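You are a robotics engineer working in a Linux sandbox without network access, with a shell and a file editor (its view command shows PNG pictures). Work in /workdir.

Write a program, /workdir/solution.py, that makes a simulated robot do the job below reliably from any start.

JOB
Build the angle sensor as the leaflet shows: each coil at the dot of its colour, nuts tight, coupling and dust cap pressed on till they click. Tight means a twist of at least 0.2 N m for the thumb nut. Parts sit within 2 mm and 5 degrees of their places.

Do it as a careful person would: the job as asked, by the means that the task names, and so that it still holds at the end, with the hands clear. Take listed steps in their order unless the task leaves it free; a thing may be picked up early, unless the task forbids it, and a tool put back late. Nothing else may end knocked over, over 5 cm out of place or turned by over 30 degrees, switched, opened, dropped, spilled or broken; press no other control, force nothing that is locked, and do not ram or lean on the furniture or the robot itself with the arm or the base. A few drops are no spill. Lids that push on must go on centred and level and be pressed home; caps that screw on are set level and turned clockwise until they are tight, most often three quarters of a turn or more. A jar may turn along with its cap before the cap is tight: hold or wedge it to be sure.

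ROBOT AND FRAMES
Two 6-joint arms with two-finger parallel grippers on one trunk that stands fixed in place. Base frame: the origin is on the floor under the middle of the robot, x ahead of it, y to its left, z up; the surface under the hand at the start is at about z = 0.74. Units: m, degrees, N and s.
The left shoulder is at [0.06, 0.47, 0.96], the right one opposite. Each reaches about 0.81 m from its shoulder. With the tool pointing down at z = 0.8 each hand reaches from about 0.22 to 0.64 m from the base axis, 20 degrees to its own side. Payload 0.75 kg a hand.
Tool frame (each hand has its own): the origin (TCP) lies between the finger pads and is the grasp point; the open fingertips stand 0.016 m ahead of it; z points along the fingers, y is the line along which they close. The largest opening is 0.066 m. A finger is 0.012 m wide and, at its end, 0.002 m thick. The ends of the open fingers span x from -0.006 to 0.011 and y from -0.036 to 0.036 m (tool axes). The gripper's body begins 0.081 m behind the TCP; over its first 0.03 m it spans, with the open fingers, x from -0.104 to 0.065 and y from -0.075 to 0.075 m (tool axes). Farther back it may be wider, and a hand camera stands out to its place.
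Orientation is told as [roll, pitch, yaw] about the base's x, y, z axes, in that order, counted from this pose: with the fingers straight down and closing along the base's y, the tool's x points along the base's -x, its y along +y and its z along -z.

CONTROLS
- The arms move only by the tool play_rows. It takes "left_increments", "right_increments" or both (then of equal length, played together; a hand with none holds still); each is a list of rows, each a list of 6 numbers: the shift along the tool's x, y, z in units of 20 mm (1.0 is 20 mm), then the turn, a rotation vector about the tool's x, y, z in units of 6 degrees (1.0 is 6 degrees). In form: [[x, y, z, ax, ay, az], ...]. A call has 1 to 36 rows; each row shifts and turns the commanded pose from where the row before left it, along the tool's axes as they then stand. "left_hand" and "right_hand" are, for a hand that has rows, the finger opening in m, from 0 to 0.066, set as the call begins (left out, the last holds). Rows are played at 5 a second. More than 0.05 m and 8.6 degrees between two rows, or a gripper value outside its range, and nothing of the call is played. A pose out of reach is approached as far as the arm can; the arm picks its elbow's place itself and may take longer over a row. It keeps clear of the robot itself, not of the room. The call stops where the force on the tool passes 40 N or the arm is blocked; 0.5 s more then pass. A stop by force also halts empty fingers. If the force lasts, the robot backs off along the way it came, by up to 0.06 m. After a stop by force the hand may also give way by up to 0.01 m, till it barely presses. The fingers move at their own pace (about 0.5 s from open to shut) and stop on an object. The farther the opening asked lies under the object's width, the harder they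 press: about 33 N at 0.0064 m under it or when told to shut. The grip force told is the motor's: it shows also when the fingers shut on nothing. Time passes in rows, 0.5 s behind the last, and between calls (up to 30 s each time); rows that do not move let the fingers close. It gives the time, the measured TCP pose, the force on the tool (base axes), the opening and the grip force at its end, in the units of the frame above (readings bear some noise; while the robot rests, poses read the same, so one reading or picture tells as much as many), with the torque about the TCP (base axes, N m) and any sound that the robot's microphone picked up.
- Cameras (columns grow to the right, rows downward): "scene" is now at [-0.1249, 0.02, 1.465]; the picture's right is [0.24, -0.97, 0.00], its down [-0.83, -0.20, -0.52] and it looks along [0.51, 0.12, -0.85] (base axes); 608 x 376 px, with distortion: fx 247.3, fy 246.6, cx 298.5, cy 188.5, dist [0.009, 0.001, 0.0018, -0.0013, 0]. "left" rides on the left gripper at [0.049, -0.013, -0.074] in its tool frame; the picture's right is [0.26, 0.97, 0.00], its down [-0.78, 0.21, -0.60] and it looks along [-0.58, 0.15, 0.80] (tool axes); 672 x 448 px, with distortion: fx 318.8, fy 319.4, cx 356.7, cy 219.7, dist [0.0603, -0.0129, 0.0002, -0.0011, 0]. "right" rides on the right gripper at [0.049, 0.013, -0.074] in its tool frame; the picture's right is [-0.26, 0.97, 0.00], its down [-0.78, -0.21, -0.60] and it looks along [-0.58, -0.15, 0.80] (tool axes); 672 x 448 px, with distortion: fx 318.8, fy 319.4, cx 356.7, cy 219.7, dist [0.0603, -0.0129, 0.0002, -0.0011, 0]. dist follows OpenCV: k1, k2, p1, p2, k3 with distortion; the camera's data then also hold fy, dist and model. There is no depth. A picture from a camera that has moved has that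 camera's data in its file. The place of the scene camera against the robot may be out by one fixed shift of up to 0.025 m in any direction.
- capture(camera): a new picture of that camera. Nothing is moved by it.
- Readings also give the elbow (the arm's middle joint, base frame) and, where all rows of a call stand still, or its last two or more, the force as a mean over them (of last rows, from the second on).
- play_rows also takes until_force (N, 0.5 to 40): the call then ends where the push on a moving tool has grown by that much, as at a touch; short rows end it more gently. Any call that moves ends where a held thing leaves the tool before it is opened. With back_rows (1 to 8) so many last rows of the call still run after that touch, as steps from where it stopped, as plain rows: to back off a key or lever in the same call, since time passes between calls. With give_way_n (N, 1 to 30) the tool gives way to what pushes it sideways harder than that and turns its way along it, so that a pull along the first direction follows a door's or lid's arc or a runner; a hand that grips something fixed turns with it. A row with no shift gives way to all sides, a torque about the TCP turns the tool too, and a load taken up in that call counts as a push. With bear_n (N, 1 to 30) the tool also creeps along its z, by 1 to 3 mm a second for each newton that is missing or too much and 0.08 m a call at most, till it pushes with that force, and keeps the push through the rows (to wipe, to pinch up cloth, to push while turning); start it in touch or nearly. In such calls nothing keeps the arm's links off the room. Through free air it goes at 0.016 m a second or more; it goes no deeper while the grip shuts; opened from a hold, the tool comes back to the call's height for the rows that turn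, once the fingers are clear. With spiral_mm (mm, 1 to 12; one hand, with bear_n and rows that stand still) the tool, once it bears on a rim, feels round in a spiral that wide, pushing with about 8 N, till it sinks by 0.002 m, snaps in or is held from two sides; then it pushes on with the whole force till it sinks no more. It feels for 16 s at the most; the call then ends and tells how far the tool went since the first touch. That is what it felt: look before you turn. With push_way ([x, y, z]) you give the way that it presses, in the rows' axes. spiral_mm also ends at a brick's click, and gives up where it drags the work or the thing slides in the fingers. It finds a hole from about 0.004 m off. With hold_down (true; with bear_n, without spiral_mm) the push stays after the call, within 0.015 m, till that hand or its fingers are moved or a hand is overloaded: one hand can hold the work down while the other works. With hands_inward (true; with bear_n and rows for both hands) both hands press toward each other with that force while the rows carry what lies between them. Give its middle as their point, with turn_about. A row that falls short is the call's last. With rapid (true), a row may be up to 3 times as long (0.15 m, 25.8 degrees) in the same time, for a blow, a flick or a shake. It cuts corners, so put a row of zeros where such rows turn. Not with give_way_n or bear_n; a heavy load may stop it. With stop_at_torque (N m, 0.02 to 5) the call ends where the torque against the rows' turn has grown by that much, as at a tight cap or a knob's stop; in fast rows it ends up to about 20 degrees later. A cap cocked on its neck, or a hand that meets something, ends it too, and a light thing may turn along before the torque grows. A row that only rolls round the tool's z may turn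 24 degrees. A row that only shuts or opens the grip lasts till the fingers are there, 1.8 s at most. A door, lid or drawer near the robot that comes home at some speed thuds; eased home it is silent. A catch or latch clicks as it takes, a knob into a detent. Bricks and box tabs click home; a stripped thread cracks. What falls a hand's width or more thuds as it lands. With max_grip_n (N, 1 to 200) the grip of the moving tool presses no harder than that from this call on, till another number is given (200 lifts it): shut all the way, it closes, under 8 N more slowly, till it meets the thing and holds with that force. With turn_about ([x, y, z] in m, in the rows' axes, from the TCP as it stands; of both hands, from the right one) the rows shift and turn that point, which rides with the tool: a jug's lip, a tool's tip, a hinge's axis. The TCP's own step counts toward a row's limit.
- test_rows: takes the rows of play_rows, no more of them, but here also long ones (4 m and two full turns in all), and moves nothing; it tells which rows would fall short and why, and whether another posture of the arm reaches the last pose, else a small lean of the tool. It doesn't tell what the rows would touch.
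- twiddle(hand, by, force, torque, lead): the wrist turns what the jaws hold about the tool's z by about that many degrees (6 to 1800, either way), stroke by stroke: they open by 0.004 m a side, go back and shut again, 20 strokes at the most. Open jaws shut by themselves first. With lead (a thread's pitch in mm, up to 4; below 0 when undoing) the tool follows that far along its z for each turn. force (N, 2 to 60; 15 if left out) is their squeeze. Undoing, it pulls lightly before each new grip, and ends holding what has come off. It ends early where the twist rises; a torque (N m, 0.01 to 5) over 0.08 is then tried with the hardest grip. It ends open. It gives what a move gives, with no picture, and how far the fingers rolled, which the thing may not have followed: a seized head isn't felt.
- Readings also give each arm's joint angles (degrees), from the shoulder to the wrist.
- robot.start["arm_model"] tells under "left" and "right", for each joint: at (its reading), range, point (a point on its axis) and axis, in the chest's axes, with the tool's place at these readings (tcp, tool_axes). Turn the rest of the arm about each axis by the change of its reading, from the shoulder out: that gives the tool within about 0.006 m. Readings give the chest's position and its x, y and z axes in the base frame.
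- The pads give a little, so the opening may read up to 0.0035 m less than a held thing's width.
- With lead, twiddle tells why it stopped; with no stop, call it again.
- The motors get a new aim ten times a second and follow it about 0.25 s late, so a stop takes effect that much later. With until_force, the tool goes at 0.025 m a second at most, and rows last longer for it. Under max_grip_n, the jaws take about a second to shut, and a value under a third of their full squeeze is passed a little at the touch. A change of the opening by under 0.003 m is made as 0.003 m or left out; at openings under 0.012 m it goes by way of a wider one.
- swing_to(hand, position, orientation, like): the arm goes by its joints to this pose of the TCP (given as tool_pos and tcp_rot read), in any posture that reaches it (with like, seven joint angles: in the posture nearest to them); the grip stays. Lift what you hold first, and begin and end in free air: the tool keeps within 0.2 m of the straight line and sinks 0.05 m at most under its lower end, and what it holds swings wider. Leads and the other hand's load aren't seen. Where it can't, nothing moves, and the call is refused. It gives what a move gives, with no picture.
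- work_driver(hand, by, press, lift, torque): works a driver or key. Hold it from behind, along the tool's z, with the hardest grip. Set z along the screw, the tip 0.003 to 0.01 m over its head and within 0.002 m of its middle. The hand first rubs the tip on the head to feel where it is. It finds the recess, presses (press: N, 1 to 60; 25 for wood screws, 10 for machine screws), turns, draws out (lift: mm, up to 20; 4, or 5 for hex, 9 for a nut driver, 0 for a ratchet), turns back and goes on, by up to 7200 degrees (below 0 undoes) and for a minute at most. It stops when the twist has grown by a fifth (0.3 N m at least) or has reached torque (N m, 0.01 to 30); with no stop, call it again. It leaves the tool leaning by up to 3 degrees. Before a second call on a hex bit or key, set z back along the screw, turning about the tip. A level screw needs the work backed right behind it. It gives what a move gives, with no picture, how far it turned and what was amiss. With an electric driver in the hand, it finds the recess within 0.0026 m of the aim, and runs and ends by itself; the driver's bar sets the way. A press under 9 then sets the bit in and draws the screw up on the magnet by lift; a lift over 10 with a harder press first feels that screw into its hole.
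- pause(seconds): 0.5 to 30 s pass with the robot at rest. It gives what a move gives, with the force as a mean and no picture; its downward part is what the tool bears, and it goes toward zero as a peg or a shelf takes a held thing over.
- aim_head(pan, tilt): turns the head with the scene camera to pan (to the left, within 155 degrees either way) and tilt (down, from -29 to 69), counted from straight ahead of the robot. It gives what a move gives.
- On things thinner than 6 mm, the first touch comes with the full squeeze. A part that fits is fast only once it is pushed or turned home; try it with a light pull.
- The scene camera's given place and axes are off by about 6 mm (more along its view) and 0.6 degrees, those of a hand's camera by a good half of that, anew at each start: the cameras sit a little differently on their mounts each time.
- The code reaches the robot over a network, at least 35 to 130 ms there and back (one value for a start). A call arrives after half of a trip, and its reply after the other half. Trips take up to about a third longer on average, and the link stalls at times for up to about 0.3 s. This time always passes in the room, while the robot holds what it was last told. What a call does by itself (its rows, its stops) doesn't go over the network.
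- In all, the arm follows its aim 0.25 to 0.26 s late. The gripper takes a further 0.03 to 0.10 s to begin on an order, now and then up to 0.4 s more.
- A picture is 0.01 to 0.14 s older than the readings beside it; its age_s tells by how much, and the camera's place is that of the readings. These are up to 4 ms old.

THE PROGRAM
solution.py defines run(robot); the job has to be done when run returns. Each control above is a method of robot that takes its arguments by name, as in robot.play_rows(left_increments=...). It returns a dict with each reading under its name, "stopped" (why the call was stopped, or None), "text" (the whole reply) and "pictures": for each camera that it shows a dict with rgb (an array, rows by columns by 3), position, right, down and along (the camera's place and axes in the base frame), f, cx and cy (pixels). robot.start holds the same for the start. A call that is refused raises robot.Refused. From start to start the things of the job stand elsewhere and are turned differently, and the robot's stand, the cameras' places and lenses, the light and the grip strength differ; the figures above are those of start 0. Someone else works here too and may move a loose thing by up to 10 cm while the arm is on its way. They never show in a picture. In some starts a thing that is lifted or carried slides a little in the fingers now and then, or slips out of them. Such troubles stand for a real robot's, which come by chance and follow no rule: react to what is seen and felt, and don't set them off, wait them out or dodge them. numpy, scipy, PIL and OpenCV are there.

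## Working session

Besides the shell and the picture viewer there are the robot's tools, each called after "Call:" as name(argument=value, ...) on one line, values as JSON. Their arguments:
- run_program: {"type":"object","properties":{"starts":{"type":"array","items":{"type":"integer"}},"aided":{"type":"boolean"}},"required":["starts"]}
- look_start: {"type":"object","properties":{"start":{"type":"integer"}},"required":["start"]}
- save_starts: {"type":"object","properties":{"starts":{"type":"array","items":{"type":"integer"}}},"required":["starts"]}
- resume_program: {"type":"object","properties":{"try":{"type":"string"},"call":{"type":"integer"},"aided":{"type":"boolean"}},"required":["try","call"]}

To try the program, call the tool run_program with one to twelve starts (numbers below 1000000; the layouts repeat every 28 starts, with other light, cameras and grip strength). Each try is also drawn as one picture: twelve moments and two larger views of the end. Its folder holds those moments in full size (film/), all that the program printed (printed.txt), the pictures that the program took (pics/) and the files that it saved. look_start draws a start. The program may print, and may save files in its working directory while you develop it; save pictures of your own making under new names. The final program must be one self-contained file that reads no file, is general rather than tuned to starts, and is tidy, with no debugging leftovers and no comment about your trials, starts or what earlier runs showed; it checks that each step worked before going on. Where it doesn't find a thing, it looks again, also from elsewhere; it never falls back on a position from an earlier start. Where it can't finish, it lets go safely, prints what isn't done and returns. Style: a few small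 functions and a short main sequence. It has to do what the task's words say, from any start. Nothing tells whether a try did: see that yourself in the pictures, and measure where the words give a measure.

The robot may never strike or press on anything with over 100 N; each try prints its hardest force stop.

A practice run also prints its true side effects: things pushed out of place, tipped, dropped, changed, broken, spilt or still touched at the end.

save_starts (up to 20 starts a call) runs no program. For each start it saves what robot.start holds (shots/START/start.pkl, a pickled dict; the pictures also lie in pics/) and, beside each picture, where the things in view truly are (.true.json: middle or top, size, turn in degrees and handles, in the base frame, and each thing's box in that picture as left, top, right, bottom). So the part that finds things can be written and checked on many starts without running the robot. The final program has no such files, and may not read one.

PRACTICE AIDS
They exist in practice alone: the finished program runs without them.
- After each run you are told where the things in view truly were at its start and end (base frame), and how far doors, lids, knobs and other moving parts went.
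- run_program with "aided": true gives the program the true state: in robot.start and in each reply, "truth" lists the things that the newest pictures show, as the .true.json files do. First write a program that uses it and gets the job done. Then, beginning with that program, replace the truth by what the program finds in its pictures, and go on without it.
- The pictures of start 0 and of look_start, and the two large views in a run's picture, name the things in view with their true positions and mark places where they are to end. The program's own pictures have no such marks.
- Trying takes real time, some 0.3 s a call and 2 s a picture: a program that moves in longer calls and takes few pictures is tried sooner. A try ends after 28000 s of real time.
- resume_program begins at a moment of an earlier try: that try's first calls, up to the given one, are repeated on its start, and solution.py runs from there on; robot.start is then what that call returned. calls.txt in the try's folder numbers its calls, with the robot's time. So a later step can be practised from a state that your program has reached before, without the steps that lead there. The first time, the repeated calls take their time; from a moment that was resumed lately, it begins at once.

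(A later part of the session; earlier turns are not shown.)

```bash
cd /workdir && cat src/a_geom.py src/b_vis.py src/c_arm.py
```

```text
import functools
import itertools
from collections import namedtuple

import cv2
import numpy as np
from scipy.ndimage import maximum_filter1d
from scipy.optimize import least_squares
from scipy.sparse.csgraph import dijkstra
from scipy.spatial.transform import Rotation

MM = 0.001
DEG = np.pi / 180
UP = np.array([0.0, 0.0, 1.0])


class Mishap(Exception):
    """A step did not work and is to be tried afresh."""


class Slip(Mishap):
    """The held part has left the fingers."""


# ---------------------------------------------------------------- poses

def turn(vector):
    return cv2.Rodrigues(np.asarray(vector, float))[0]


def turn_of(matrix):
    return Rotation.from_matrix(matrix).as_rotvec()


def rot_y(angle):
    return turn([0, angle, 0])


def rot_z(angle):
    return turn([0, 0, angle])


def pose(place=(0, 0, 0), axes=np.eye(3)):
    out = np.eye(4)
    out[:3, :3], out[:3, 3] = axes, place
    return out


def inv(a):
    return pose(-a[:3, :3].T @ a[:3, 3], a[:3, :3].T)


def carry(a, points):
    return np.asarray(points) @ a[:3, :3].T + a[:3, 3]


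def shifted(a, by):
    return pose(a[:3, 3] + by, a[:3, :3])


def nudged(a, step):
    """The pose shifted by step[:3] and turned about its own origin by step[3:]."""
    return pose(a[:3, 3] + step[:3], turn(step[3:]) @ a[:3, :3])


def step_between(a, b):
    return np.r_[b[:3, 3] - a[:3, 3], turn_of(b[:3, :3] @ a[:3, :3].T)]


def unit(v):
    return v / np.maximum(np.linalg.norm(v, axis=-1, keepdims=True), 1e-12)


def polar(radius, degrees):
    return radius * np.cos(degrees * DEG), radius * np.sin(degrees * DEG)


def yaw_of(a):
    return np.arctan2(a[1, 0], a[0, 0])


def wrap(angle):
    return (angle + np.pi) % (2 * np.pi) - np.pi


# ---------------------------------------------------------------- shapes and their outlines

def tube(radius, z0, z1, at=(0, 0), bore=0.0, edges="tbs"):
    """An upright tube in mm. edges: t top rim, b bottom rim, s sides, i and j the bore's rims."""
    return at[0] * MM, at[1] * MM, z0 * MM, z1 * MM, radius * MM, bore * MM, edges


def ring(radius, z, at=(0, 0)):
    return at[0] * MM, at[1] * MM, z * MM, radius * MM


def polygon(corners, z):
    points = [np.array([x, y, z]) * MM for x, y in corners]
    return list(zip(points, points[1:] + points[:1]))


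class Shape:
    """A rigid thing made of upright tubes, with further circles and lines that show on it."""

    def __init__(self, tubes, rings=(), lines=()):
        self.pieces = list(tubes), list(rings), list(lines)
        self.tubes = np.array([t[:6] for t in tubes])
        rings, sides = list(rings), []
        for x, y, z0, z1, radius, bore, edges in tubes:
            rims = {"t": (z1, radius), "b": (z0, radius), "i": (z1, bore), "j": (z0, bore)}
            rings += [(x, y) + rims[e] for e in edges if e in rims]
            if "s" in edges:
                count = int(np.clip((z1 - z0) / (1.7 * MM), 1, 24))
                heights = z0 + (np.arange(count) + 0.5) / count * (z1 - z0)
                sides += [(x, y, z, radius, way) for z in heights for way in (-1, 1)]
        self.sides = np.array(sides).reshape(-1, 5)
        points, ways = [], []
        for x, y, z, radius in rings:
            count = int(np.clip(radius / (0.27 * MM), 16, 110))
            a = (np.arange(count) + 0.5) / count * 2 * np.pi
            points.append(np.c_[x + radius * np.cos(a), y + radius * np.sin(a), z + 0 * a])
            ways.append(np.c_[-np.sin(a), np.cos(a), 0 * a])
        for start, end in lines:
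            count = int(np.clip(np.linalg.norm(end - start) / (3.1 * MM), 3, 36))
            points.append(start + np.outer((np.arange(count) + 0.5) / count, end - start))
            ways.append(np.tile(unit(end - start), (count, 1)))
        self.points, self.ways = np.vstack(points), np.vstack(ways)
        x, y, z0, z1, radius, _ = self.tubes.T
        self.middle = np.array([0, 0, (z0.min() + z1.max()) / 2])
        self.size = np.hypot(np.hypot(x, y) + radius, np.maximum(z1 - self.middle[2], self.middle[2] - z0)).max()

    def joined(self, other, by):
        """This shape with another one set upright on it."""
        tubes, rings, lines = other.pieces
        return Shape(self.pieces[0] + [(t[0] + by[0], t[1] + by[1], t[2] + by[2], t[3] + by[2]) + t[4:] for t in tubes],
                     self.pieces[1] + [(r[0] + by[0], r[1] + by[1], r[2] + by[2], r[3]) for r in rings],
                     self.pieces[2] + [(a + by, b + by) for a, b in lines])

    def gap(self, points):
        """The distance from each point, given in the shape's frame, to the nearest tube."""
        x, y, z0, z1, radius, _ = self.tubes.T
        side = np.hypot(points[..., 0, None] - x, points[..., 1, None] - y) - radius
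        end = np.maximum(z0 - points[..., 2, None], points[..., 2, None] - z1)
        outside = np.hypot(np.maximum(side, 0), np.maximum(end, 0))
        return (outside + np.minimum(np.maximum(side, end), 0)).min(-1)

    def lowest(self, place):
        """The height of the shape's lowest point in this pose."""
        x, y, z0, z1, radius, _ = self.tubes.T
        ends = carry(place, np.c_[np.r_[x, x], np.r_[y, y], np.r_[z0, z1]])
        return (ends[:, 2] - np.r_[radius, radius] * np.hypot(*place[:2, 2])).min()

    def outline(self, eye):
        """Points on the edges as seen from eye, and the edges' directions there."""
        away = eye[:2] - self.sides[:, :2]
        radius = self.sides[:, 3]
        spread = np.arccos(np.minimum(radius / np.maximum(np.linalg.norm(away, axis=1), 1e-9), 1))
        a = np.arctan2(away[:, 1], away[:, 0]) + self.sides[:, 4] * spread
        sides = self.sides[:, :3] + radius[:, None] * np.c_[np.cos(a), np.sin(a), 0 * a]
        return np.vstack([self.points, sides]), np.vstack([self.ways, np.tile(UP, (len(a), 1))])

    def hides(self, eye, points, grow):
        """Which points the tubes, made larger by grow, hide from eye."""
        ray = points - eye
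        x, y, z0, z1, radius, bore = (c[None, :] for c in self.tubes.T)
        dx, dy, dz = (np.where(abs(c) < 1e-9, 1e-9, c)[:, None] for c in ray.T)
        low, high = (z0 - grow - eye[2]) / dz, (z1 + grow - eye[2]) / dz
        flat = dx * dx + dy * dy
        middle = ((x - eye[0]) * dx + (y - eye[1]) * dy) / flat
        miss = (x - eye[0]) ** 2 + (y - eye[1]) ** 2 - middle ** 2 * flat
        outer = np.sqrt(np.maximum((radius + grow) ** 2 - miss, 0) / flat)
        inner = np.sqrt(np.maximum(np.where(bore > 0, bore - grow, 0) ** 2 - miss, 0) / flat)
        enter = np.maximum(np.maximum(np.minimum(low, high), middle - outer), 0)
        leave = np.minimum(np.minimum(np.maximum(low, high), middle + outer), 1)
        return ((enter < leave) & ((enter < middle - inner) | (leave > middle + inner))).any(1)


OTHER, MAT, GREEN, DARK, PALE, RED, ORANGE, YELLOW, BLUE = range(9)


def colour_classes(rgb):
    """A colour class for each pixel; brightness and the hue of green are taken relative to the table's mat."""
    hue, saturation, value = cv2.split(cv2.cvtColor(rgb / 255, cv2.COLOR_RGB2HSV))
    mat = (abs(hue - 160) < 12) & (saturation > 0.4)
    mat_hue, mat_value = (np.median(hue[mat]), np.median(value[mat])) if mat.mean() > 0.05 else (158, 0.75)
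    grey = saturation < 0.27
    return np.select(
        [(value < 0.16) | grey & (value < 0.57 * mat_value), grey, abs(hue - mat_hue - 6) < 15, (hue > 95) & (hue < 160),
         (hue > 200) & (hue < 260), (hue < 12) | (hue > 335), hue < 33, hue < 75],
        [DARK, PALE, MAT, GREEN, BLUE, RED, ORANGE, YELLOW], OTHER).astype(np.uint8)


def camera_pose(picture):
    axes = np.stack([picture["right"], picture["down"], picture["along"]], 1)
    return pose(picture["position"], turn(turn_of(axes)))


class View:
    """A picture, the pose of its camera, and the part of it that the fingers leave free."""

    def __init__(self, picture, camera):
        self.rgb, self.camera = picture["rgb"], camera
        self.matrix = np.array([[picture["f"], 0, picture["cx"]], [0, picture["fy"], picture["cy"]], [0, 0, 1]])
        self.dist = np.asarray(picture["dist"], float)
        self.free = np.zeros(self.rgb.shape[:2], np.uint8)
        self.free[3:-3, 3:-3] = 1
        smooth = cv2.GaussianBlur(self.rgb.astype(np.float32), (0, 0), 0.7)
        self.slopes = [cv2.Scharr(smooth, cv2.CV_32F, 1 - k, k).astype(np.int16) for k in (0, 1)]
        self.classes = colour_classes(smooth)

    def pixels(self, points, camera=None):
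        """Where the points show; those behind the camera land outside the picture."""
        local = carry(inv(self.camera if camera is None else camera), points)
        depth = np.maximum(local[..., 2], 1e-3)
        x, y = np.clip(local[..., 0] / depth, -1.9, 1.9), np.clip(local[..., 1] / depth, -1.9, 1.9)
        k1, k2, p1, p2, _ = self.dist
        r2 = x * x + y * y
        gain = 1 + k1 * r2 + k2 * np.minimum(r2, 3) ** 2
        u = x * gain + 2 * p1 * x * y + p2 * (r2 + 2 * x * x)
        v = y * gain + p1 * (r2 + 2 * y * y) + 2 * p2 * x * y
        out = np.stack([u, v], -1) * self.matrix.diagonal()[:2] + self.matrix[:2, 2]
        return np.where(local[..., 2:] > 0.01, out, -1e3)

    def rays(self, pixels):
        flat = cv2.undistortPoints(np.asarray(pixels, float).reshape(-1, 1, 2), self.matrix, self.dist)[:, 0]
        return np.c_[flat, np.ones(len(flat))] @ self.camera[:3, :3].T

    def at_height(self, pixels, z):
        rays, eye = self.rays(pixels), self.camera[:3, 3]
        return eye + rays * ((z - eye[2]) / np.minimum(rays[:, 2], -1e-3))[:, None]

    def sample(self, image, pixels):
        grid = np.asarray(pixels, np.float32).reshape(len(pixels), -1, 2)
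        out = cv2.remap(image, grid, None, cv2.INTER_LINEAR)
        return out.reshape(pixels.shape[:-1] + image.shape[2:])

    def cells(self, pixels):
        u, v = np.moveaxis(np.rint(pixels).astype(int), -1, 0)
        return np.clip(v, 0, self.free.shape[0] - 1), np.clip(u, 0, self.free.shape[1] - 1)

    def shows(self, pixels):
        return self.free[self.cells(pixels)] > 0

    def colours(self, points):
        """The colour class in which each point shows, or -1 where the picture does not reach."""
        cells = self.cells(self.pixels(points))
        return np.where(self.free[cells] > 0, self.classes[cells].astype(int), -1)

    def edge_strength(self, pixels, normals):
        """How much more the colour changes across the expected edge than along it."""
        gx, gy = (self.sample(s, pixels) / np.float32(32) for s in self.slopes)
        nx, ny = normals.T[..., None, None].astype(np.float32)
        across = np.linalg.norm(gx * nx + gy * ny, axis=-1)
        along = np.linalg.norm(gx * ny - gy * nx, axis=-1)
        return np.maximum(across - along, 0)


Edges = namedtuple("Edges", "points pixels normals index")
Fit = namedtuple("Fit", "pose score count information")


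def visible_edges(view, shape, place, others=()):
    """The edges of a shape at this place that the picture should show."""
    eye = view.camera[:3, 3]
    own_eye = carry(inv(place), eye)
    points, ways = shape.outline(own_eye)
    world = carry(place, points)
    pixels = view.pixels(world)
    index = np.flatnonzero(view.shows(pixels))
    index = index[~shape.hides(own_eye, points[index], -0.15 * MM)]
    for other, other_place in others:
        back = inv(other_place)
        index = index[~other.hides(carry(back, eye), carry(back, world[index]), 0.6 * MM)]
    way = view.pixels(carry(place, points[index] + 0.2 * MM * ways[index])) - pixels[index]
    return Edges(world[index], pixels[index], unit(way[:, ::-1] * [1, -1]), index)


def find_edges(view, edges, reach):
    """For each expected edge point, the offset in pixels to the likeliest edge and its weight."""
    offsets = np.arange(-reach - 0.5, reach + 0.6, 0.5)
    strength = view.edge_strength(edges.pixels[:, None] + offsets[:, None] * edges.normals[:, None], edges.normals)
    middle = strength[:, 1:-1]
    peak = (middle >= strength[:, :-2]) & (middle > strength[:, 2:])
    merit = peak * middle / (middle + 6) * np.exp(-0.5 * (offsets[1:-1] / (0.8 * reach)) ** 2)
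    best = merit.argmax(1)
    rows = np.arange(len(best))
    a, b, c = (strength[rows, best + k] for k in range(3))
    offset = offsets[best + 1] + 0.25 * np.clip((a - c) / np.minimum(a - 2 * b + c, -1e-6), -1, 1)
    return offset, peak[rows, best] * b * b / (b * b + 25)


def edge_gains(view, edges, centre):
    """Pixels that each edge point moves across its edge per shift and per turn about centre."""
    local = carry(inv(view.camera), edges.points)
    scale = view.matrix[0, 0] / local[:, 2:]
    push = np.c_[edges.normals, -(edges.normals * local[:, :2]).sum(1) / local[:, 2]] * scale
    push = push @ view.camera[:3, :3].T
    return np.c_[push, np.cross(edges.points - centre, push)]


def fit_shape(views, shape, guess, spread, others=(), reaches=(6, 4, 3, 2, 2, 1.5), start=None):
    """Pulls a shape onto the edges in the pictures. spread is the covariance of the guess."""
    prior = np.linalg.inv(spread)
    place, information = guess if start is None else start, prior
    for reach in reaches:
        seen = [(view, visible_edges(view, shape, place, others)) for view in views]
        found = [find_edges(view, edges, reach) + (edge_gains(view, edges, place[:3, 3]),)
                 for view, edges in seen if len(edges.index) >= 8]
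        if not found:
            return Fit(guess, 0.0, 0, prior)
        offset, weight, gains = (np.concatenate(column) for column in zip(*found))
        drift, step = step_between(guess, place), np.zeros(6)
        for width in (0.7 * reach, 0.4 * reach, 0.3 * reach):
            trust = weight / (1 + ((offset - gains @ step) / width) ** 2) ** 2
            trust *= 0.5 / max(0.3 * reach, 0.5) ** 2
            information = prior + gains.T @ (trust[:, None] * gains)
            step = np.linalg.solve(information, gains.T @ (trust * offset) - prior @ drift)
        place = nudged(place, step)
    score = np.mean(weight / (1 + ((offset - gains @ step) / 0.8) ** 4))
    return Fit(place, score, len(offset), information)


def likely_shifts(view, edges, reach, count):
    """The shifts of the picture, within reach pixels, at which the edges fit best."""
    stride = max(1.0, reach / 22)
    line = np.arange(-reach, reach + 0.1, stride)
    shifts = np.stack(np.meshgrid(line, line), -1).reshape(-1, 2)
    pick = np.linspace(0, len(edges.index) - 1, min(len(edges.index), 120)).astype(int)
    strength = view.edge_strength(edges.pixels[pick, None] + shifts, edges.normals[pick])
    merit = (strength / (strength + 4)).mean(0).reshape(len(line), -1)
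    peaks = np.flatnonzero(merit == cv2.dilate(merit, np.ones((5, 5))))
    return shifts[peaks[np.argsort(-merit.ravel()[peaks])[:count]]]


def search_shape(view, shape, guess, spread, others=(), reach=20, count=3, reaches=(4, 3, 2, 2, 1.5)):
    """As fit_shape, from a guess that may be out by up to reach pixels."""
    edges = visible_edges(view, shape, guess, others)
    if len(edges.index) < 8:
        return Fit(guess, 0.0, 0, np.linalg.inv(spread))
    gains = edge_gains(view, edges, guess[:3, 3])
    solve = np.linalg.solve(np.linalg.inv(spread) + gains.T @ gains, gains.T)
    fits = [fit_shape([view], shape, guess, spread, others, reaches, nudged(guess, solve @ (edges.normals @ shift)))
            for shift in likely_shifts(view, edges, reach, count)]
    return max(fits, key=lambda fit: fit.score * min(1, fit.count / (0.7 * len(edges.index))))


def spread_of(shift_mm, turn_deg, axes=np.eye(3), lever=np.zeros(3)):
    """Covariance of a pose that may shift along and turn about these axes; lever leads from the pivot to it."""
    frame = np.kron(np.eye(2), axes)
    frame[:3, 3:] = np.cross(lever, np.eye(3)) @ axes
    sigma = np.r_[np.broadcast_to(shift_mm, 3) * MM, np.broadcast_to(turn_deg, 3) * DEG]
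    return frame @ np.diag(sigma ** 2) @ frame.T


# ---------------------------------------------------------------- the arms

SIDES = {"left": -1, "right": 1}
DOWN = np.diag([-1.0, 1.0, -1.0])
UPPER_ARM, UPPER_ARM_BEND, FOREARM, HAND = np.hypot(0.0595, 0.3), np.arctan2(0.0595, 0.3), 0.3, 0.1997
JOINT_LOW = np.array([-75, -98, 28, -169, 10, -169]) * DEG
JOINT_HIGH = np.array([125, 68, 170, 169, 121, 169]) * DEG
FRICTION, FRICTION_PER_SAG = np.array([0.2, 0.1, 0.04, 0.04, 0.06, 0.15]) * DEG, 0.55
STIFFNESS = np.array([3, 4.7, 4, 1, 2.4, 0.2]) / DEG
SCATTER, DRIFT, LOST = (0.6 * MM) ** 2, (0.35 * MM) ** 2, (15 * MM) ** 2  # variances: of a move, per move, after a stop
ROW_UNITS = np.array([20 * MM] * 3 + [6 * DEG] * 3)
OPEN = 0.066
FINGER = np.array([(14.6, -1.4, 9.2, 0.2, 2.3), (-42, -26, 24.3, 5, 27), (-47, -28, 28, 5.4, 29), (-54, -29, 29.8, 6, 30),
                   (-61, -29, 26, 6, 30), (-81, -24, 22, 4, 30)]) * MM  # sections: z, span in x, span in y


def box_points(x, y, z, pitch):
    """Points on the faces of a box whose spans are given in mm."""
    lines = [np.linspace(low, high, int((high - low) / pitch) + 2) for low, high in (x, y, z)]
    grid = np.stack(np.meshgrid(*lines), -1).reshape(-1, 3)
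    return grid[((grid == grid.min(0)) | (grid == grid.max(0))).any(1)] * MM


def finger_points(opening, heights, across):
    """Points round one finger's sections at these heights along the tool."""
    x0, x1, y0, y1 = (np.interp(-heights, -FINGER[:, 0], column)[:, None] for column in FINGER.T[1:])
    a, b = (g.ravel() for g in np.meshgrid(np.linspace(0, 1, across), [0, 0.5, 1]))
    points = np.broadcast_arrays(x0 + a * (x1 - x0), opening / 2 + y0 + b * (y1 - y0), heights[:, None])
    return np.stack(points, -1).reshape(-1, 3)


@functools.lru_cache(64)
def gripper_points(side, opening):
    finger = finger_points(opening, np.r_[14.6:-20:-3.5, -20:-82:-6] * MM, 6)
    camera = box_points((-7.5, 7.5), (-7.5, 7.5), (-15, 0), 5) @ turn(np.array([-0.15 * side, -0.62, 0])).T
    return np.vstack([finger, finger * [1, -1, 1], camera + np.array([49, 13 * side, -74]) * MM,
                      box_points((-30, 30), (-75, 75), (-106, -81), 12), box_points((30, 60), (-20, 20), (-104, -90), 10),
                      box_points((-104, -66), (-48, 48), (-145, -105), 19), box_points((-36, 36), (-36, 36), (-230, -106), 30)])


def shoulder(side):
    return np.array([0.06, -0.47 * side, 0.96])


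def tool_pose(side, q):
    heading = rot_z(side * q[0])
    reach = UPPER_ARM * rot_y(q[1] + UPPER_ARM_BEND)[:, 2] + FOREARM * rot_y(q[1] + q[2])[:, 2]
    axes = heading @ rot_y(q[1] + q[2]) @ rot_z(side * q[3]) @ rot_y(q[4]) @ rot_z(side * q[5])
    return pose(shoulder(side) + heading @ reach + HAND * axes[:, 2], axes)


def joints_for(side, tool):
    """Joint angles for a tool pose or a stack of them; a pose out of reach gives a straight elbow."""
    wrist = tool[..., :3, 3] - HAND * tool[..., :3, 2] - shoulder(side)
    heading = np.arctan2(wrist[..., 1], wrist[..., 0])
    out, up = np.hypot(wrist[..., 0], wrist[..., 1]), wrist[..., 2]
    bend = np.arccos(np.clip((out ** 2 + up ** 2 - UPPER_ARM ** 2 - FOREARM ** 2) / (2 * UPPER_ARM * FOREARM), -1, 1))
    lean = np.arctan2(out, up) - np.arctan2(FOREARM * np.sin(bend), UPPER_ARM + FOREARM * np.cos(bend))
    ch, sh, cp, sp = np.cos(heading), np.sin(heading), np.cos(lean + bend), np.sin(lean + bend)
    forearm = np.stack([ch * cp, sh * cp, -sp, -sh, ch, 0 * ch, ch * sp, sh * sp, cp], -1).reshape(heading.shape + (3, 3))
    m = forearm @ tool[..., :3, :3]
    return np.stack([side * heading, lean - UPPER_ARM_BEND, bend + UPPER_ARM_BEND,
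                     side * np.arctan2(m[..., 1, 2], m[..., 0, 2]), np.arccos(np.clip(m[..., 2, 2], -1, 1)),
                     side * np.arctan2(m[..., 2, 1], -m[..., 2, 0])], -1)


def jacobian(side, q):
    tool = tool_pose(side, q)
    return np.array([step_between(tool, tool_pose(side, q + step)) for step in 1e-5 * np.eye(6)]).T / 1e-5


def sag(side, q):
    """How far the joints give under the weight of the arm."""
    lever = -jacobian(side, q)[2]
    upper, fore = lever[1] - lever[2], FOREARM * np.sin(q[1] + q[2])
    hand = lever[2] - fore
    return np.array([0, 3 * upper + 2.1 * fore + 0.5 * hand, 1.9 * fore + hand, 3.3 * lever[3], 1.6 * lever[4], 0]) * DEG


def line_between(a, b, stride, swing=7 * DEG):
    """Poses along the straight way from a to b, b included."""
    step = step_between(a, b)
    count = max(1, int(np.ceil(max(np.linalg.norm(step[:3]) / stride, np.linalg.norm(step[3:]) / swing) - 0.05)))
    return [nudged(a, step * (k + 1) / count) for k in range(count)]


class Arm:
    """One arm. Poses are true ones: the joints' offsets, sag and friction are allowed for here."""

    def __init__(self, robot, name):
        self.robot, self.name, self.side = robot, name, SIDES[name]
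        self.offsets, self.way, self.doubt = np.zeros(6), np.zeros(6), np.full(6, LOST)
        self.heard = ""
        self.take(robot.start)
        self.goal, self.command = self.joints, self.reading
        self.nominal_mount = self.mount = inv(self.reading) @ camera_pose(robot.start["pictures"][name])
        self.lens = View(robot.start["pictures"][name], self.mount)
        self.mask_fingers(self.lens)

    def take(self, reply):
        axes = Rotation.from_euler("xyz", reply[self.name + "_tcp_rot"], degrees=True).as_matrix() @ DOWN
        self.reading = pose(reply[self.name + "_tool_pos"], axes)
        self.width, self.twist = reply[self.name + "_width"], -axes[:, 2] @ reply[self.name + "_wrist_torque"]
        self.heard += reply.get("heard") or ""

    @property
    def joints(self):
        return joints_for(self.side, self.reading) + self.offsets

    @property
    def tool(self):
        return tool_pose(self.side, self.joints)

    def room(self, tools):
        """The least room that any joint has left in these poses; a stretched arm is unsteady and needs more."""
        q = joints_for(self.side, tools) - self.offsets
        return np.minimum((q - JOINT_LOW) * [1, 1, 0.3, 1, 1, 1], JOINT_HIGH - q).min(-1)

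    def aim(self, tool):
        """The pose to command next so that the tool comes to this one."""
        q = joints_for(self.side, tool)
        self.way = np.clip(self.way + (q - self.goal) / (0.04 * DEG), -1, 1)
        self.goal = q
        give = sag(self.side, q)
        q = q - self.offsets - give + (FRICTION + FRICTION_PER_SAG * abs(give)) * self.way
        return tool_pose(self.side, np.clip(q, JOINT_LOW - 4 * DEG, JOINT_HIGH + 4 * DEG))

    def rows_to(self, command, rapid):
        rows = []
        for stop in line_between(self.command, command, 45 * MM, (24 if rapid else 8) * DEG):
            step = inv(self.command) @ stop
            row = np.round(np.r_[step[:3, 3], turn_of(step[:3, :3])] / ROW_UNITS, 2)
            self.command = self.command @ pose((row * ROW_UNITS)[:3], turn((row * ROW_UNITS)[3:]))
            rows.append(row.tolist())
        return rows

    def play(self, rows, opening=None, **options):
        """Plays the rows and returns why they stopped short, if they did; losing a part is a mishap."""
        if opening is not None:
            options[self.name + "_hand"] = float(np.clip(opening, 0, OPEN))
        for first in range(0, len(rows), 36):
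            reply = self.robot.play_rows(**{self.name + "_increments": rows[first:first + 36]}, **options)
            self.take(reply)
            if reply["stopped"]:
                note("STOP", reply["stopped"][:110])
                self.goal, self.command, self.doubt = self.joints, self.reading, np.full(6, LOST)
                if "left the tool" in reply["stopped"]:
                    raise Slip("the part slipped out of the fingers")
                return reply["stopped"]
        return None

    def follow(self, tools, **options):
        return self.play([row for tool in tools for row in self.rows_to(self.aim(tool), "rapid" in options)], **options)

    def learn(self, rows=1):
        """After a move through free air, puts a fair share of the error down to the commanded pose."""
        error = step_between(tool_pose(self.side, self.goal - self.offsets), self.reading)
        stretch = 0.85 / np.tan(np.clip(self.goal[2] - UPPER_ARM_BEND, 0.3, 1.4) / 2)
        doubt = self.doubt + DRIFT * rows
        gain = doubt / (doubt + SCATTER * np.array([1, 1, stretch ** 2, 1, 1, 1]))
        self.goal, self.command, self.doubt = self.joints, nudged(self.command, gain * error), (1 - gain) * doubt

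    def move(self, tool, stride=20 * MM, **options):
        return self.follow(line_between(tool_pose(self.side, self.goal), tool, stride), **options)

    def glide(self, tools, **options):
        """Follows poses that lie in free air."""
        if self.follow(tools, **options):
            raise Mishap("the arm met something on its way")
        self.learn(len(tools))

    def go(self, tool, stride=10 * MM, **options):
        self.glide(line_between(tool_pose(self.side, self.goal), tool, stride), **options)

    def settle(self, tool, points, sideways, height, tries=5):
        """Corrects the tool's pose till points that ride with it are that near their places."""
        for _ in range(tries):
            miss = carry(self.tool, points) - carry(tool, points)
            if np.linalg.norm(miss[:, :2], axis=1).max() < sideways and abs(miss[:, 2].mean()) < height:
                break
            self.go(tool)

    def relax(self):
        """Stops pressing on whatever the tool touches."""
        here = self.tool
        self.goal, self.way = self.joints, np.zeros(6)
        self.follow([here] * 2)

    def comes_free(self):
        """Pulls lightly and tells whether what the fingers hold comes along."""
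        here, self.goal = self.tool, self.joints
        for heights in ((2, 4, 6), (6.5, 7)):
            self.follow([shifted(here, z * MM * UP) for z in heights])
            if self.tool[2, 3] > here[2, 3] + 2.5 * MM:
                return True
        self.relax()
        return False

    def leaning(self, tool, depth):
        """The pose to aim at so that the shoulder alone presses down by this much."""
        q = joints_for(self.side, tool)
        return tool_pose(self.side, q + np.eye(6)[1] * depth / np.linalg.norm(tool[:2, 3] - shoulder(self.side)[:2]))

    def pressing(self, tool, point, force):
        """The pose to aim at so that a point that rides with the tool presses straight down with this force."""
        q = joints_for(self.side, tool)
        load = np.r_[-force * UP, np.cross(tool[:3, :3] @ point, -force * UP)]
        return tool_pose(self.side, q + jacobian(self.side, q).T @ load / STIFFNESS)

    def swing(self, tool):
        command = self.aim(tool)
        self.take(self.robot.swing_to(
            hand=self.name, position=command[:3, 3].tolist(),
            orientation=Rotation.from_matrix(command[:3, :3] @ DOWN).as_euler("xyz", degrees=True).tolist(),
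            like=np.insert(joints_for(self.side, command) / DEG, 2, 0).tolist()))
        self.command = command

    def grip(self, opening, **options):
        return self.play([[0] * 6], opening, **options)

    def look(self):
        picture = self.robot.capture(camera=self.name)["pictures"][self.name]
        read = joints_for(self.side, camera_pose(picture) @ inv(self.nominal_mount))
        view = View(picture, tool_pose(self.side, read + self.offsets) @ self.mount)
        view.read_joints = read
        self.mask_fingers(view)
        return view

    def mask_fingers(self, view):
        for (top, *_), (bottom, *_) in zip(FINGER, FINGER[1:]):
            for way in (1, -1):
                pixels = view.pixels(finger_points(self.width, np.linspace(top, bottom, 5), 5) * [1, way, 1], self.mount)
                hull = cv2.convexHull(np.rint(pixels[pixels[:, 0] > -999]).astype(np.int32))
                cv2.fillConvexPoly(view.free, hull, 0)
                cv2.polylines(view.free, [hull], True, 0, 7 if top == FINGER[0, 0] else 15)
```

```bash
cd /workdir && cat src/d_models.py src/e_bench.py
```

```text
# ---------------------------------------------------------------- the sensor and its parts (mm)

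TABLE, BASE_TOP = 0.74, 0.76
CORES = [polar(40, 30 + 60 * k) for k in range(6)]
DOTS = [polar(60, 30 + 60 * k) for k in range(6)]
RODS = [polar(60, 120 * k) for k in range(3)]
FIXTURE = (81.4, 104.6)
CORNERS = [(1, 1), (-1, 1), (-1, -1), (1, -1)]

BASE = Shape(
    [tube(69.3, -8.5, 0, edges="t"), tube(20.9, 0, 5.8, bore=16.5, edges="ti")]
    + [tube(4.75, 0, 22.5, at, edges="bs") for at in CORES] + [tube(3.53, 22.5, 24.85, at, edges="t") for at in CORES]
    + [tube(2.77, 0, 47, at, edges="s") for at in RODS] + [tube(3, 47, 57.4, at, edges="ts") for at in RODS]
    + [tube(4.32, -8.5, -5.74, (69.94 * a, 93.03 * b), edges="t") for a, b in CORNERS],
    [ring(3.26, 0.1, at) for at in DOTS],
    polygon([(FIXTURE[0] * a, FIXTURE[1] * b) for a, b in CORNERS], -8.5)
    + polygon([(-60.9 + 4.6 * a, 13.14 * b) for a, b in CORNERS], 0.1))

CONNECTOR = (-45, 0)


def dabs(radius, z, colours, at=(0, 0)):
    """Points on a circle (mm) and the colour classes in which they should show."""
    return np.array([np.add(polar(radius, a), at).tolist() + [z] for a in range(0, 360, 30)]) * MM, colours


class Kind:
    """A sort of part, in mm. The fingertips take it at grip, where it is that wide. Its first dabs mark a patch
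    of that radius by which it is spotted. lying is the height of its axis when it lies on its side, and clarity
    how well its edges show at best."""

    def __init__(self, name, count, shape, grip, width, paint, patch, lying=None, keyed=False, flips=False, clarity=1.0):
        self.name, self.count, self.shape, self.paint, self.keyed, self.flips = name, count, shape, paint, keyed, flips
        self.grip, self.width, self.patch, self.lying = np.array(grip) * MM, width * MM, patch * MM, lying and lying * MM
        self.height, self.clarity = float(shape.tubes[:, 3].max()), clarity
        self.long = not keyed and self.height > 2 * self.lying


COIL = Shape([tube(12, 0.1, 1.5, bore=5.3, edges="bj"), tube(11, 1.5, 24.5, bore=5.3, edges=""), tube(11.5, 7.1, 19),
              tube(12, 24.5, 25.9, bore=5.3, edges="ti")])
COILS = {colour: Kind(name + " coil", 2, COIL, (0, 0, 18), 24, [dabs(9, 13, [colour])], 12, lying=12, flips=True)
         for name, colour in (("red", RED), ("yellow", YELLOW), ("blue", BLUE))}
BEARING = Kind("bearing", 2, Shape([tube(15.85, 0, 10, bore=6, edges="tbsi")], [ring(13.35, 10), ring(8.4, 10)]),
               (0, 0, 7), 32, [dabs(10.9, 10, [DARK, PALE])], 16, lying=16, flips=True)
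SHAFT = Kind("magnet shaft", 1, Shape([tube(5.75, 0, 12, edges="bs"), tube(18.9, 12, 32), tube(5.8, 32, 68),
                                       tube(3.9, 68, 77.5, edges="s"), tube(3.1, 77.5, 79, edges="t")]),
             (0, 0, 52), 11.6, [dabs(14, 22, [DARK])], 17, lying=19, clarity=0.8)
SPACER = Kind("spacer", 3, Shape([tube(7.1, 0, 37.9, bore=3.15, edges="tbsij")]), (0, 0, 27), 14,
              [dabs(4, 19, [PALE]), dabs(4.5, 4, [PALE]), dabs(4.5, 34, [PALE])], 7, lying=7, flips=True)
BOARD = Kind("circuit board", 1, Shape([tube(68, 0, 1.9, bore=9.8, edges="ti"), tube(9, 1.9, 15, CONNECTOR), tube(6.8, 15, 26, CONNECTOR)],
                                       [ring(radius, 1.9, at) for at in RODS for radius in (3.25, 6.1)]),
             CONNECTOR + (9,), 18, [dabs(25, 2, [GREEN]), dabs(4, 22, [DARK], CONNECTOR)], 68, keyed=True, clarity=0.9)
PLATE = Kind("end plate", 1, Shape([tube(70, 8, 12, bore=10, edges="tb"), tube(21, 12, 22, bore=17.1, edges="tbsi"),
                                    tube(21, 12, 15, bore=10.1, edges="i")] + [tube(6.5, 0, 8, at, edges="bs") for at in RODS],
                                   [ring(3.25, 12, at) for at in RODS] + [ring(10.15, 12, CONNECTOR)]),
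             (0, 0, 17.5), 42, [dabs(29, 12, [PALE]), dabs(5, 10, [MAT, GREEN, DARK], CONNECTOR)], 70, keyed=True)
NUT = Kind("thumb nut", 3, Shape([tube(7, 0, 5, bore=3.45, edges="bj"), tube(12.9, 5, 13.4, bore=3.45, edges="bs"),
                                  tube(12.7, 13.4, 14, bore=3.45, edges="ti")]),
           (0, 0, 9.5), 26, [dabs(8, 13, [YELLOW])], 13, lying=13)
CAP = Kind("dust cap", 1, Shape([tube(10.4, 0, 13.7)], [ring(7, 0)]), (0, 0, 8), 21, [dabs(6, 7, [DARK])], 10, lying=10.4)
COUPLING = Kind("coupling", 1, Shape([tube(12.05, 0, 15.5)], [ring(4, 0)]), (0, 0, 9), 24, [dabs(7, 8, [ORANGE])], 12, lying=12)
KINDS = [BOARD, PLATE, SHAFT, *COILS.values(), BEARING, SPACER, NUT, COUPLING, CAP]


class Part:
    def __init__(self, kind, place):
        self.kind, self.shape, self.pose = kind, kind.shape, place

    @property
    def middle(self):
        return carry(self.pose, self.shape.middle)


# ---------------------------------------------------------------- the bench: where things are and what is in the way

class Chart:
    """A grid over the table, rows along x and columns along y."""

    def __init__(self, pitch, x=(0.0, 0.96), y=(-0.72, 0.72)):
        self.pitch, self.corner = pitch, np.array([x[0], y[0]])
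        self.xy = np.stack(np.meshgrid(np.arange(*x, pitch), np.arange(*y, pitch), indexing="ij"), -1)

    def points(self, z):
        return np.dstack([self.xy, np.full(self.xy.shape[:2], z)])

    def cells(self, points):
        index = np.clip(np.rint((points[..., :2] - self.corner) / self.pitch), 0, np.array(self.xy.shape[:2]) - 1).astype(int)
        return index[..., 0], index[..., 1]


CHART = Chart(3 * MM)
PLATFORM_EDGE, PLATFORM_TOP = 0.185, 0.836


def disc(diameter):
    """A round kernel for masks on the chart."""
    size = int(diameter / CHART.pitch / 2) * 2 + 1
    return cv2.getStructuringElement(cv2.MORPH_ELLIPSE, (size, size))


def opened(mask, diameter):
    return cv2.morphologyEx(mask.astype(np.uint8), cv2.MORPH_OPEN, disc(diameter)) > 0


def grown(mask, by):
    return cv2.dilate(mask.astype(np.uint8), disc(2 * by)) > 0


def on_fixture(bench, points, margin=0.0):
    return (abs(carry(inv(bench.base), points)[..., :2]) < np.array(FIXTURE) * MM + margin).all(-1)


def footprint(part, margin):
    """The cells of the chart that a part covers."""
    near = np.linalg.norm(CHART.xy - part.middle[:2], axis=-1) < part.shape.size + margin
    if part.kind.long:
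        near[near] = part.shape.gap(carry(inv(part.pose), CHART.points(part.middle[2])[near])) < margin
        near |= np.linalg.norm(CHART.xy - carry(part.pose, part.kind.paint[0][0].mean(0))[:2], axis=-1) < part.kind.patch + margin
    return near


def skyline(bench, covered, least_size):
    """Heights to keep above where something large covers the mat behind the work, as the leaning leaflet does."""
    solid = opened(covered & (CHART.xy[..., 0] > bench.base[0, 3]) & ~on_fixture(bench, CHART.points(TABLE), 0.015), 0.03)
    _, labels = cv2.connectedComponents(solid.astype(np.uint8))
    tall = grown(np.isin(labels, labels[opened(solid, least_size)]), 0.012)
    return TABLE + tall * np.minimum(0.05 + 1.6 * np.cumsum(tall, 0) * CHART.pitch, 0.28)


class Bench:
    def __init__(self, robot):
        self.robot = robot
        self.arms = [Arm(robot, name) for name in SIDES]
        self.base, self.sensor, self.sightings, self.dots = None, BASE, [], np.zeros((len(DOTS), BLUE + 1))
        self.parts, self.fitted, self.doubted, self.grip, self.shaft = [], [], [], None, None
        self.relief = np.full(CHART.xy.shape[:2], PLATFORM_TOP)
        self.top = self.bare = self.mat = self.dark = None
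        self.chance = np.random.default_rng(0)

    def things(self, but=()):
        """Shapes and poses of the sensor as far as it is built, of its shaft while that leans, and of the loose parts."""
        return [(self.sensor, self.base)] + [(p.shape, p.pose) for p in [self.shaft] + self.parts if p and p not in but]

    def hold(self, grip):
        self.grip, self.parts = grip, [part for part in self.parts if part is not grip.part]

    def headroom(self, place):
        """How far to lift a part from this pose before it can be carried off."""
        top = BASE_TOP + (0.08 if SHAFT in self.fitted else 0.058)
        return top + 0.012 - place[2, 3] if on_fixture(self, place[:3, 3]) else 0.05

    def gap(self, points, but=(), within=0.05):
        """How far sets of points (last but one axis) keep from everything on the bench, up to within."""
        flat = points.reshape(-1, 3)
        gaps = np.minimum(flat[:, 2] - self.relief[CHART.cells(flat)], within)
        low = np.flatnonzero(flat[:, 2] < BASE_TOP + 0.09 + within)
        some = flat[low]
        least, most = some.min(0, initial=9) - within, some.max(0, initial=-9) + within
        for shape, place in self.things(but):
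            middle = carry(place, shape.middle)
            if ((middle + shape.size > least) & (middle - shape.size < most)).all():
                near = low[np.einsum("ij,ij->i", some - middle, some - middle) < (shape.size + within) ** 2]
                gaps[near] = np.minimum(gaps[near], shape.gap(carry(inv(place), flat[near])))
        return gaps.reshape(points.shape[:-1]).min(-1)

    def clearance(self, tools, cloud, but=(), within=0.05):
        """The gap of a cloud of points that rides with the tool, for each of a stack of tool poses."""
        tools = np.asarray(tools)
        points = cloud @ np.swapaxes(tools[:, :3, :3], 1, 2) + tools[:, None, :3, 3]
        return np.concatenate([self.gap(points[k:k + 12], but, within) for k in range(0, len(points), 12)])

    def travel(self, arm, tool, **options):
        """Takes the tool to a pose in free air, arching over what lies between."""
        start, end = arm.goal, joints_for(arm.side, tool)
        cloud = gripper_points(arm.side, options.get("opening", arm.width))[::2]
        if self.grip and self.grip.arm is arm:
            cloud = np.vstack([cloud, self.grip.on_tool(self.grip.part.shape.points[::3])])
        best = None
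        for arch in np.array([0, 4, 8, 14, 22, 32]) * DEG:
            def at(t):
                return tool_pose(arm.side, start + t * (end - start) - [0, arch * np.sin(np.pi * t), 0, 0, 0, 0])
            probes = [at(t) for t in np.linspace(0, 1, 25)]
            gaps = self.clearance(probes, cloud)
            merit = min((gaps - min(gaps[0], gaps[-1], 0.03)).min(), -0.003) - 0.001 * arch
            if best is None or merit > best[0]:
                steps = abs(np.array([step_between(a, b) for a, b in zip(probes, probes[1:])]))
                count = max(np.linalg.norm(steps[:, :3], axis=1).sum() / 0.032, np.linalg.norm(steps[:, 3:], axis=1).sum() / (6 * DEG))
                t = np.linspace(0, 1, int(count) + 2)[1:]
                best = merit, [at(k) for k in t - 0.04 * np.sin(2 * np.pi * t)]
            if merit > -0.004:
                break
        arm.glide(best[1], **options)

    def park(self, arm):
        if np.linalg.norm(arm.tool[:3, 3] - parked(arm)[:3, 3]) > 0.03:
            self.travel(arm, parked(arm))

    def make_way(self, arm):
        for other in self.arms:
            if other is not arm:
                self.park(other)


def parked(arm):
    return pose([0.28, -0.46 * arm.side, 1.02], DOWN)


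def tool_axes(heading, tilt, roll=0.0):
    """Tool axes with the fingers leaning from straight down toward a heading."""
    angles = np.stack(np.broadcast_arrays(heading, -np.asarray(tilt), roll), -1)
    return Rotation.from_euler("ZYZ", angles.reshape(-1, 3)).as_matrix() @ DOWN


def stack(places, axes):
    out = np.tile(np.eye(4), (len(axes), 1, 1))
    out[:, :3, :3], out[:, :3, 3] = axes, places
    return out


def heading_to(arm, point):
    way = np.asarray(point)[..., :2] - shoulder(arm.side)[:2]
    return np.arctan2(way[..., 1], way[..., 0])


def viewpoints(bench, arm, target, distances, rolls=(0,), margin=0.03):
    """Safe tool poses from which the hand camera has the target in the clear part of its picture."""
    grid = np.meshgrid(np.arange(-75, 76, 25) * DEG, np.arange(-20, 51, 10) * DEG, np.array(rolls) * DEG, distances)
    swerve, tilt, roll, distance = (g.ravel() for g in grid)
    axes = tool_axes(heading_to(arm, target) + swerve, tilt, roll)
    ahead = carry(arm.mount, np.outer(distance, unit(np.array([0, -0.29, 1]))))
    tools = stack(target - (axes @ ahead[..., None])[..., 0], axes)
    tools = tools[arm.room(tools) > 2 * DEG]
    return tools[bench.clearance(tools, gripper_points(arm.side, OPEN)[::3]) > margin] if len(tools) else tools


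# ---------------------------------------------------------------- finding the base and calibrating the arms

def find_fixture(view):
    """A rough pose of the base, from the blue plate that shows round it, and how well that fits."""
    pixels = view.pixels(CHART.points(BASE_TOP - 5 * MM))
    red, green, blue = np.moveaxis(view.sample(view.rgb, pixels) + 12.0, -1, 0)
    blueness = np.clip(np.log(blue / np.maximum(red, green)) / 0.1 - 1, -1, 1)
    blueness *= view.shows(pixels)
    offsets = np.stack(np.mgrid[-50:51, -50:51], -1) * CHART.pitch / MM
    best = (-np.inf,)
    for yaw in np.arange(-90, 90, 4) * DEG:
        beyond = (abs(offsets @ rot_z(yaw)[:2, :2]) - FIXTURE).max(-1)
        blue_part = (beyond < 0) & (np.linalg.norm(offsets, axis=-1) > 70)
        rest = (beyond < 18) & ~blue_part
        match = cv2.filter2D(blueness.astype(np.float32), -1, (blue_part / blue_part.sum() - rest / rest.sum()) / 2)
        cell = np.unravel_index(match.argmax(), match.shape)
        best = max(best, (match[cell], yaw, cell))
    return pose(np.r_[CHART.xy[best[2]], BASE_TOP], rot_z(best[1])), best[0]


def sight_base(bench, arm):
    """Looks at the base with a camera whose pose is still uncertain and notes what it sees."""
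    view = arm.look()
    rough, _ = find_fixture(view)
    guesses = [rough @ pose(axes=rot_z(a * DEG)) for a in (0, -4, 4, 180, 176, 184)]
    if any(s[0] is arm for s in bench.sightings):
        guesses = [bench.base] + guesses
    best = None
    for guess in guesses:
        fit = search_shape(view, BASE, guess, spread_of(12, 4, lever=guess[:3, 3] - view.camera[:3, 3]), reach=22, count=2,
                           reaches=(8, 6, 4, 3, 3, 2, 2, 1.5))
        if best is None or fit.score > best.score:
            best = fit
        if best.score > 0.55 and bench.sightings:
            break
    log("base", view, arm, fit=best)
    if best.score > 0.36 and best.count > 250:
        noise = np.linalg.inv(best.information) + spread_of(0.2, 0.05)
        bench.sightings.append((arm, view.read_joints, inv(view.camera) @ best.pose, np.linalg.cholesky(np.linalg.inv(noise)).T))
        if len(bench.sightings) == 1:
            bench.base = best.pose
        colours = view.colours(carry(best.pose, np.c_[DOTS, np.zeros(len(DOTS))] * MM))
        bench.dots += colours[:, None] == np.arange(BLUE + 1)
        calibrate(bench)


def calibrate(bench):
    """Finds the base's pose, the joints' offsets and the cameras' mounts that explain all sightings."""
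    sigma = np.tile(np.r_[np.array([1, 1, 1, 2.5, 2.5, 3]) * DEG, [2.2 * MM] * 3, [0.35 * DEG] * 3], 2)
    first = pose(np.r_[bench.base[:2, 3], BASE_TOP], rot_z(yaw_of(bench.base)))

    def adopt(x):
        bench.base = nudged(first, np.array([x[0], x[1], 0, 0, 0, x[2]]) * 0.01)
        for arm, values in zip(bench.arms, (x[3:] * sigma).reshape(2, 12)):
            arm.goal = arm.goal + values[:6] - arm.offsets
            arm.offsets, arm.mount = values[:6], nudged(arm.nominal_mount, values[6:])

    def misfit(x):
        adopt(x)
        return np.concatenate([x[3:]] + [
            weight @ step_between(bench.base, tool_pose(arm.side, joints + arm.offsets) @ arm.mount @ seen)
            for arm, joints, seen, weight in bench.sightings])

    now = np.concatenate([np.r_[arm.offsets, step_between(arm.nominal_mount, arm.mount)] for arm in bench.arms])
    adopt(least_squares(misfit, np.r_[0, 0, 0, now / sigma], loss="soft_l1", f_scale=2, max_nfev=25).x)


def overview(bench):
    """Finds the base roughly with the head camera, and what stands tall behind it."""
    found = []
    for pan, tilt in ((0, 50), (0, 40), (25, 50), (-25, 50)):
        bench.robot.aim_head(pan=pan, tilt=tilt)
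        picture = bench.robot.capture(camera="scene")["pictures"]["scene"]
        view = View(picture, camera_pose(picture))
        found.append(find_fixture(view) + (view,))
        log("scene", view, None, found=found[-1][:2])
        if found[-1][1] > 0.45:
            break
    bench.base, _, view = max(found, key=lambda f: f[1])
    bench.relief = np.maximum(PLATFORM_TOP, skyline(bench, view.colours(CHART.points(TABLE)) != MAT, 0.17))
    return view


def calibrate_arm(bench, arm):
    """Sights the base from postures that differ as much as they can."""
    tools = viewpoints(bench, arm, bench.base[:3, 3], (0.22, 0.27, 0.33, 0.39), (-140, -90, -45, 0, 45, 90, 140), 0.045)
    eyes = (tools @ arm.mount)[:, :3, 3] - bench.base[:3, 3]
    quality = unit(eyes)[:, 2] / np.linalg.norm(eyes, axis=1)
    joints = joints_for(arm.side, tools) * [3, 2, 2, 1.5, 1.5, 0.7]
    chosen = [np.argmax(quality * (1 - 0.3 * abs(joints[:, 5])))]
    while len(chosen) < 9:
        apart = np.linalg.norm(joints[:, None] - joints[chosen], axis=-1).min(1)
        chosen.append(np.argmax(apart * quality ** 2))
    for index in chosen[:1] + sorted(chosen[1:], key=lambda k: joints[k, 5]):
        bench.travel(arm, tools[index])
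        sight_base(bench, arm)
    bench.park(arm)


def find_base(bench):
    """Finds the base and calibrates both arms on it; returns the head camera's view, set right by the base."""
    for arm in bench.arms:
        arm.swing(parked(arm))
    view = overview(bench)
    rough = bench.base
    for arm in sorted(bench.arms, key=lambda a: np.linalg.norm(shoulder(a.side) - rough[:3, 3])):
        calibrate_arm(bench, arm)
    view.camera = shifted(view.camera, bench.base[:3, 3] - rough[:3, 3])
    bench.relief = np.maximum(PLATFORM_TOP, skyline(bench, view.colours(CHART.points(TABLE)) != MAT, 0.17))
    return view
```

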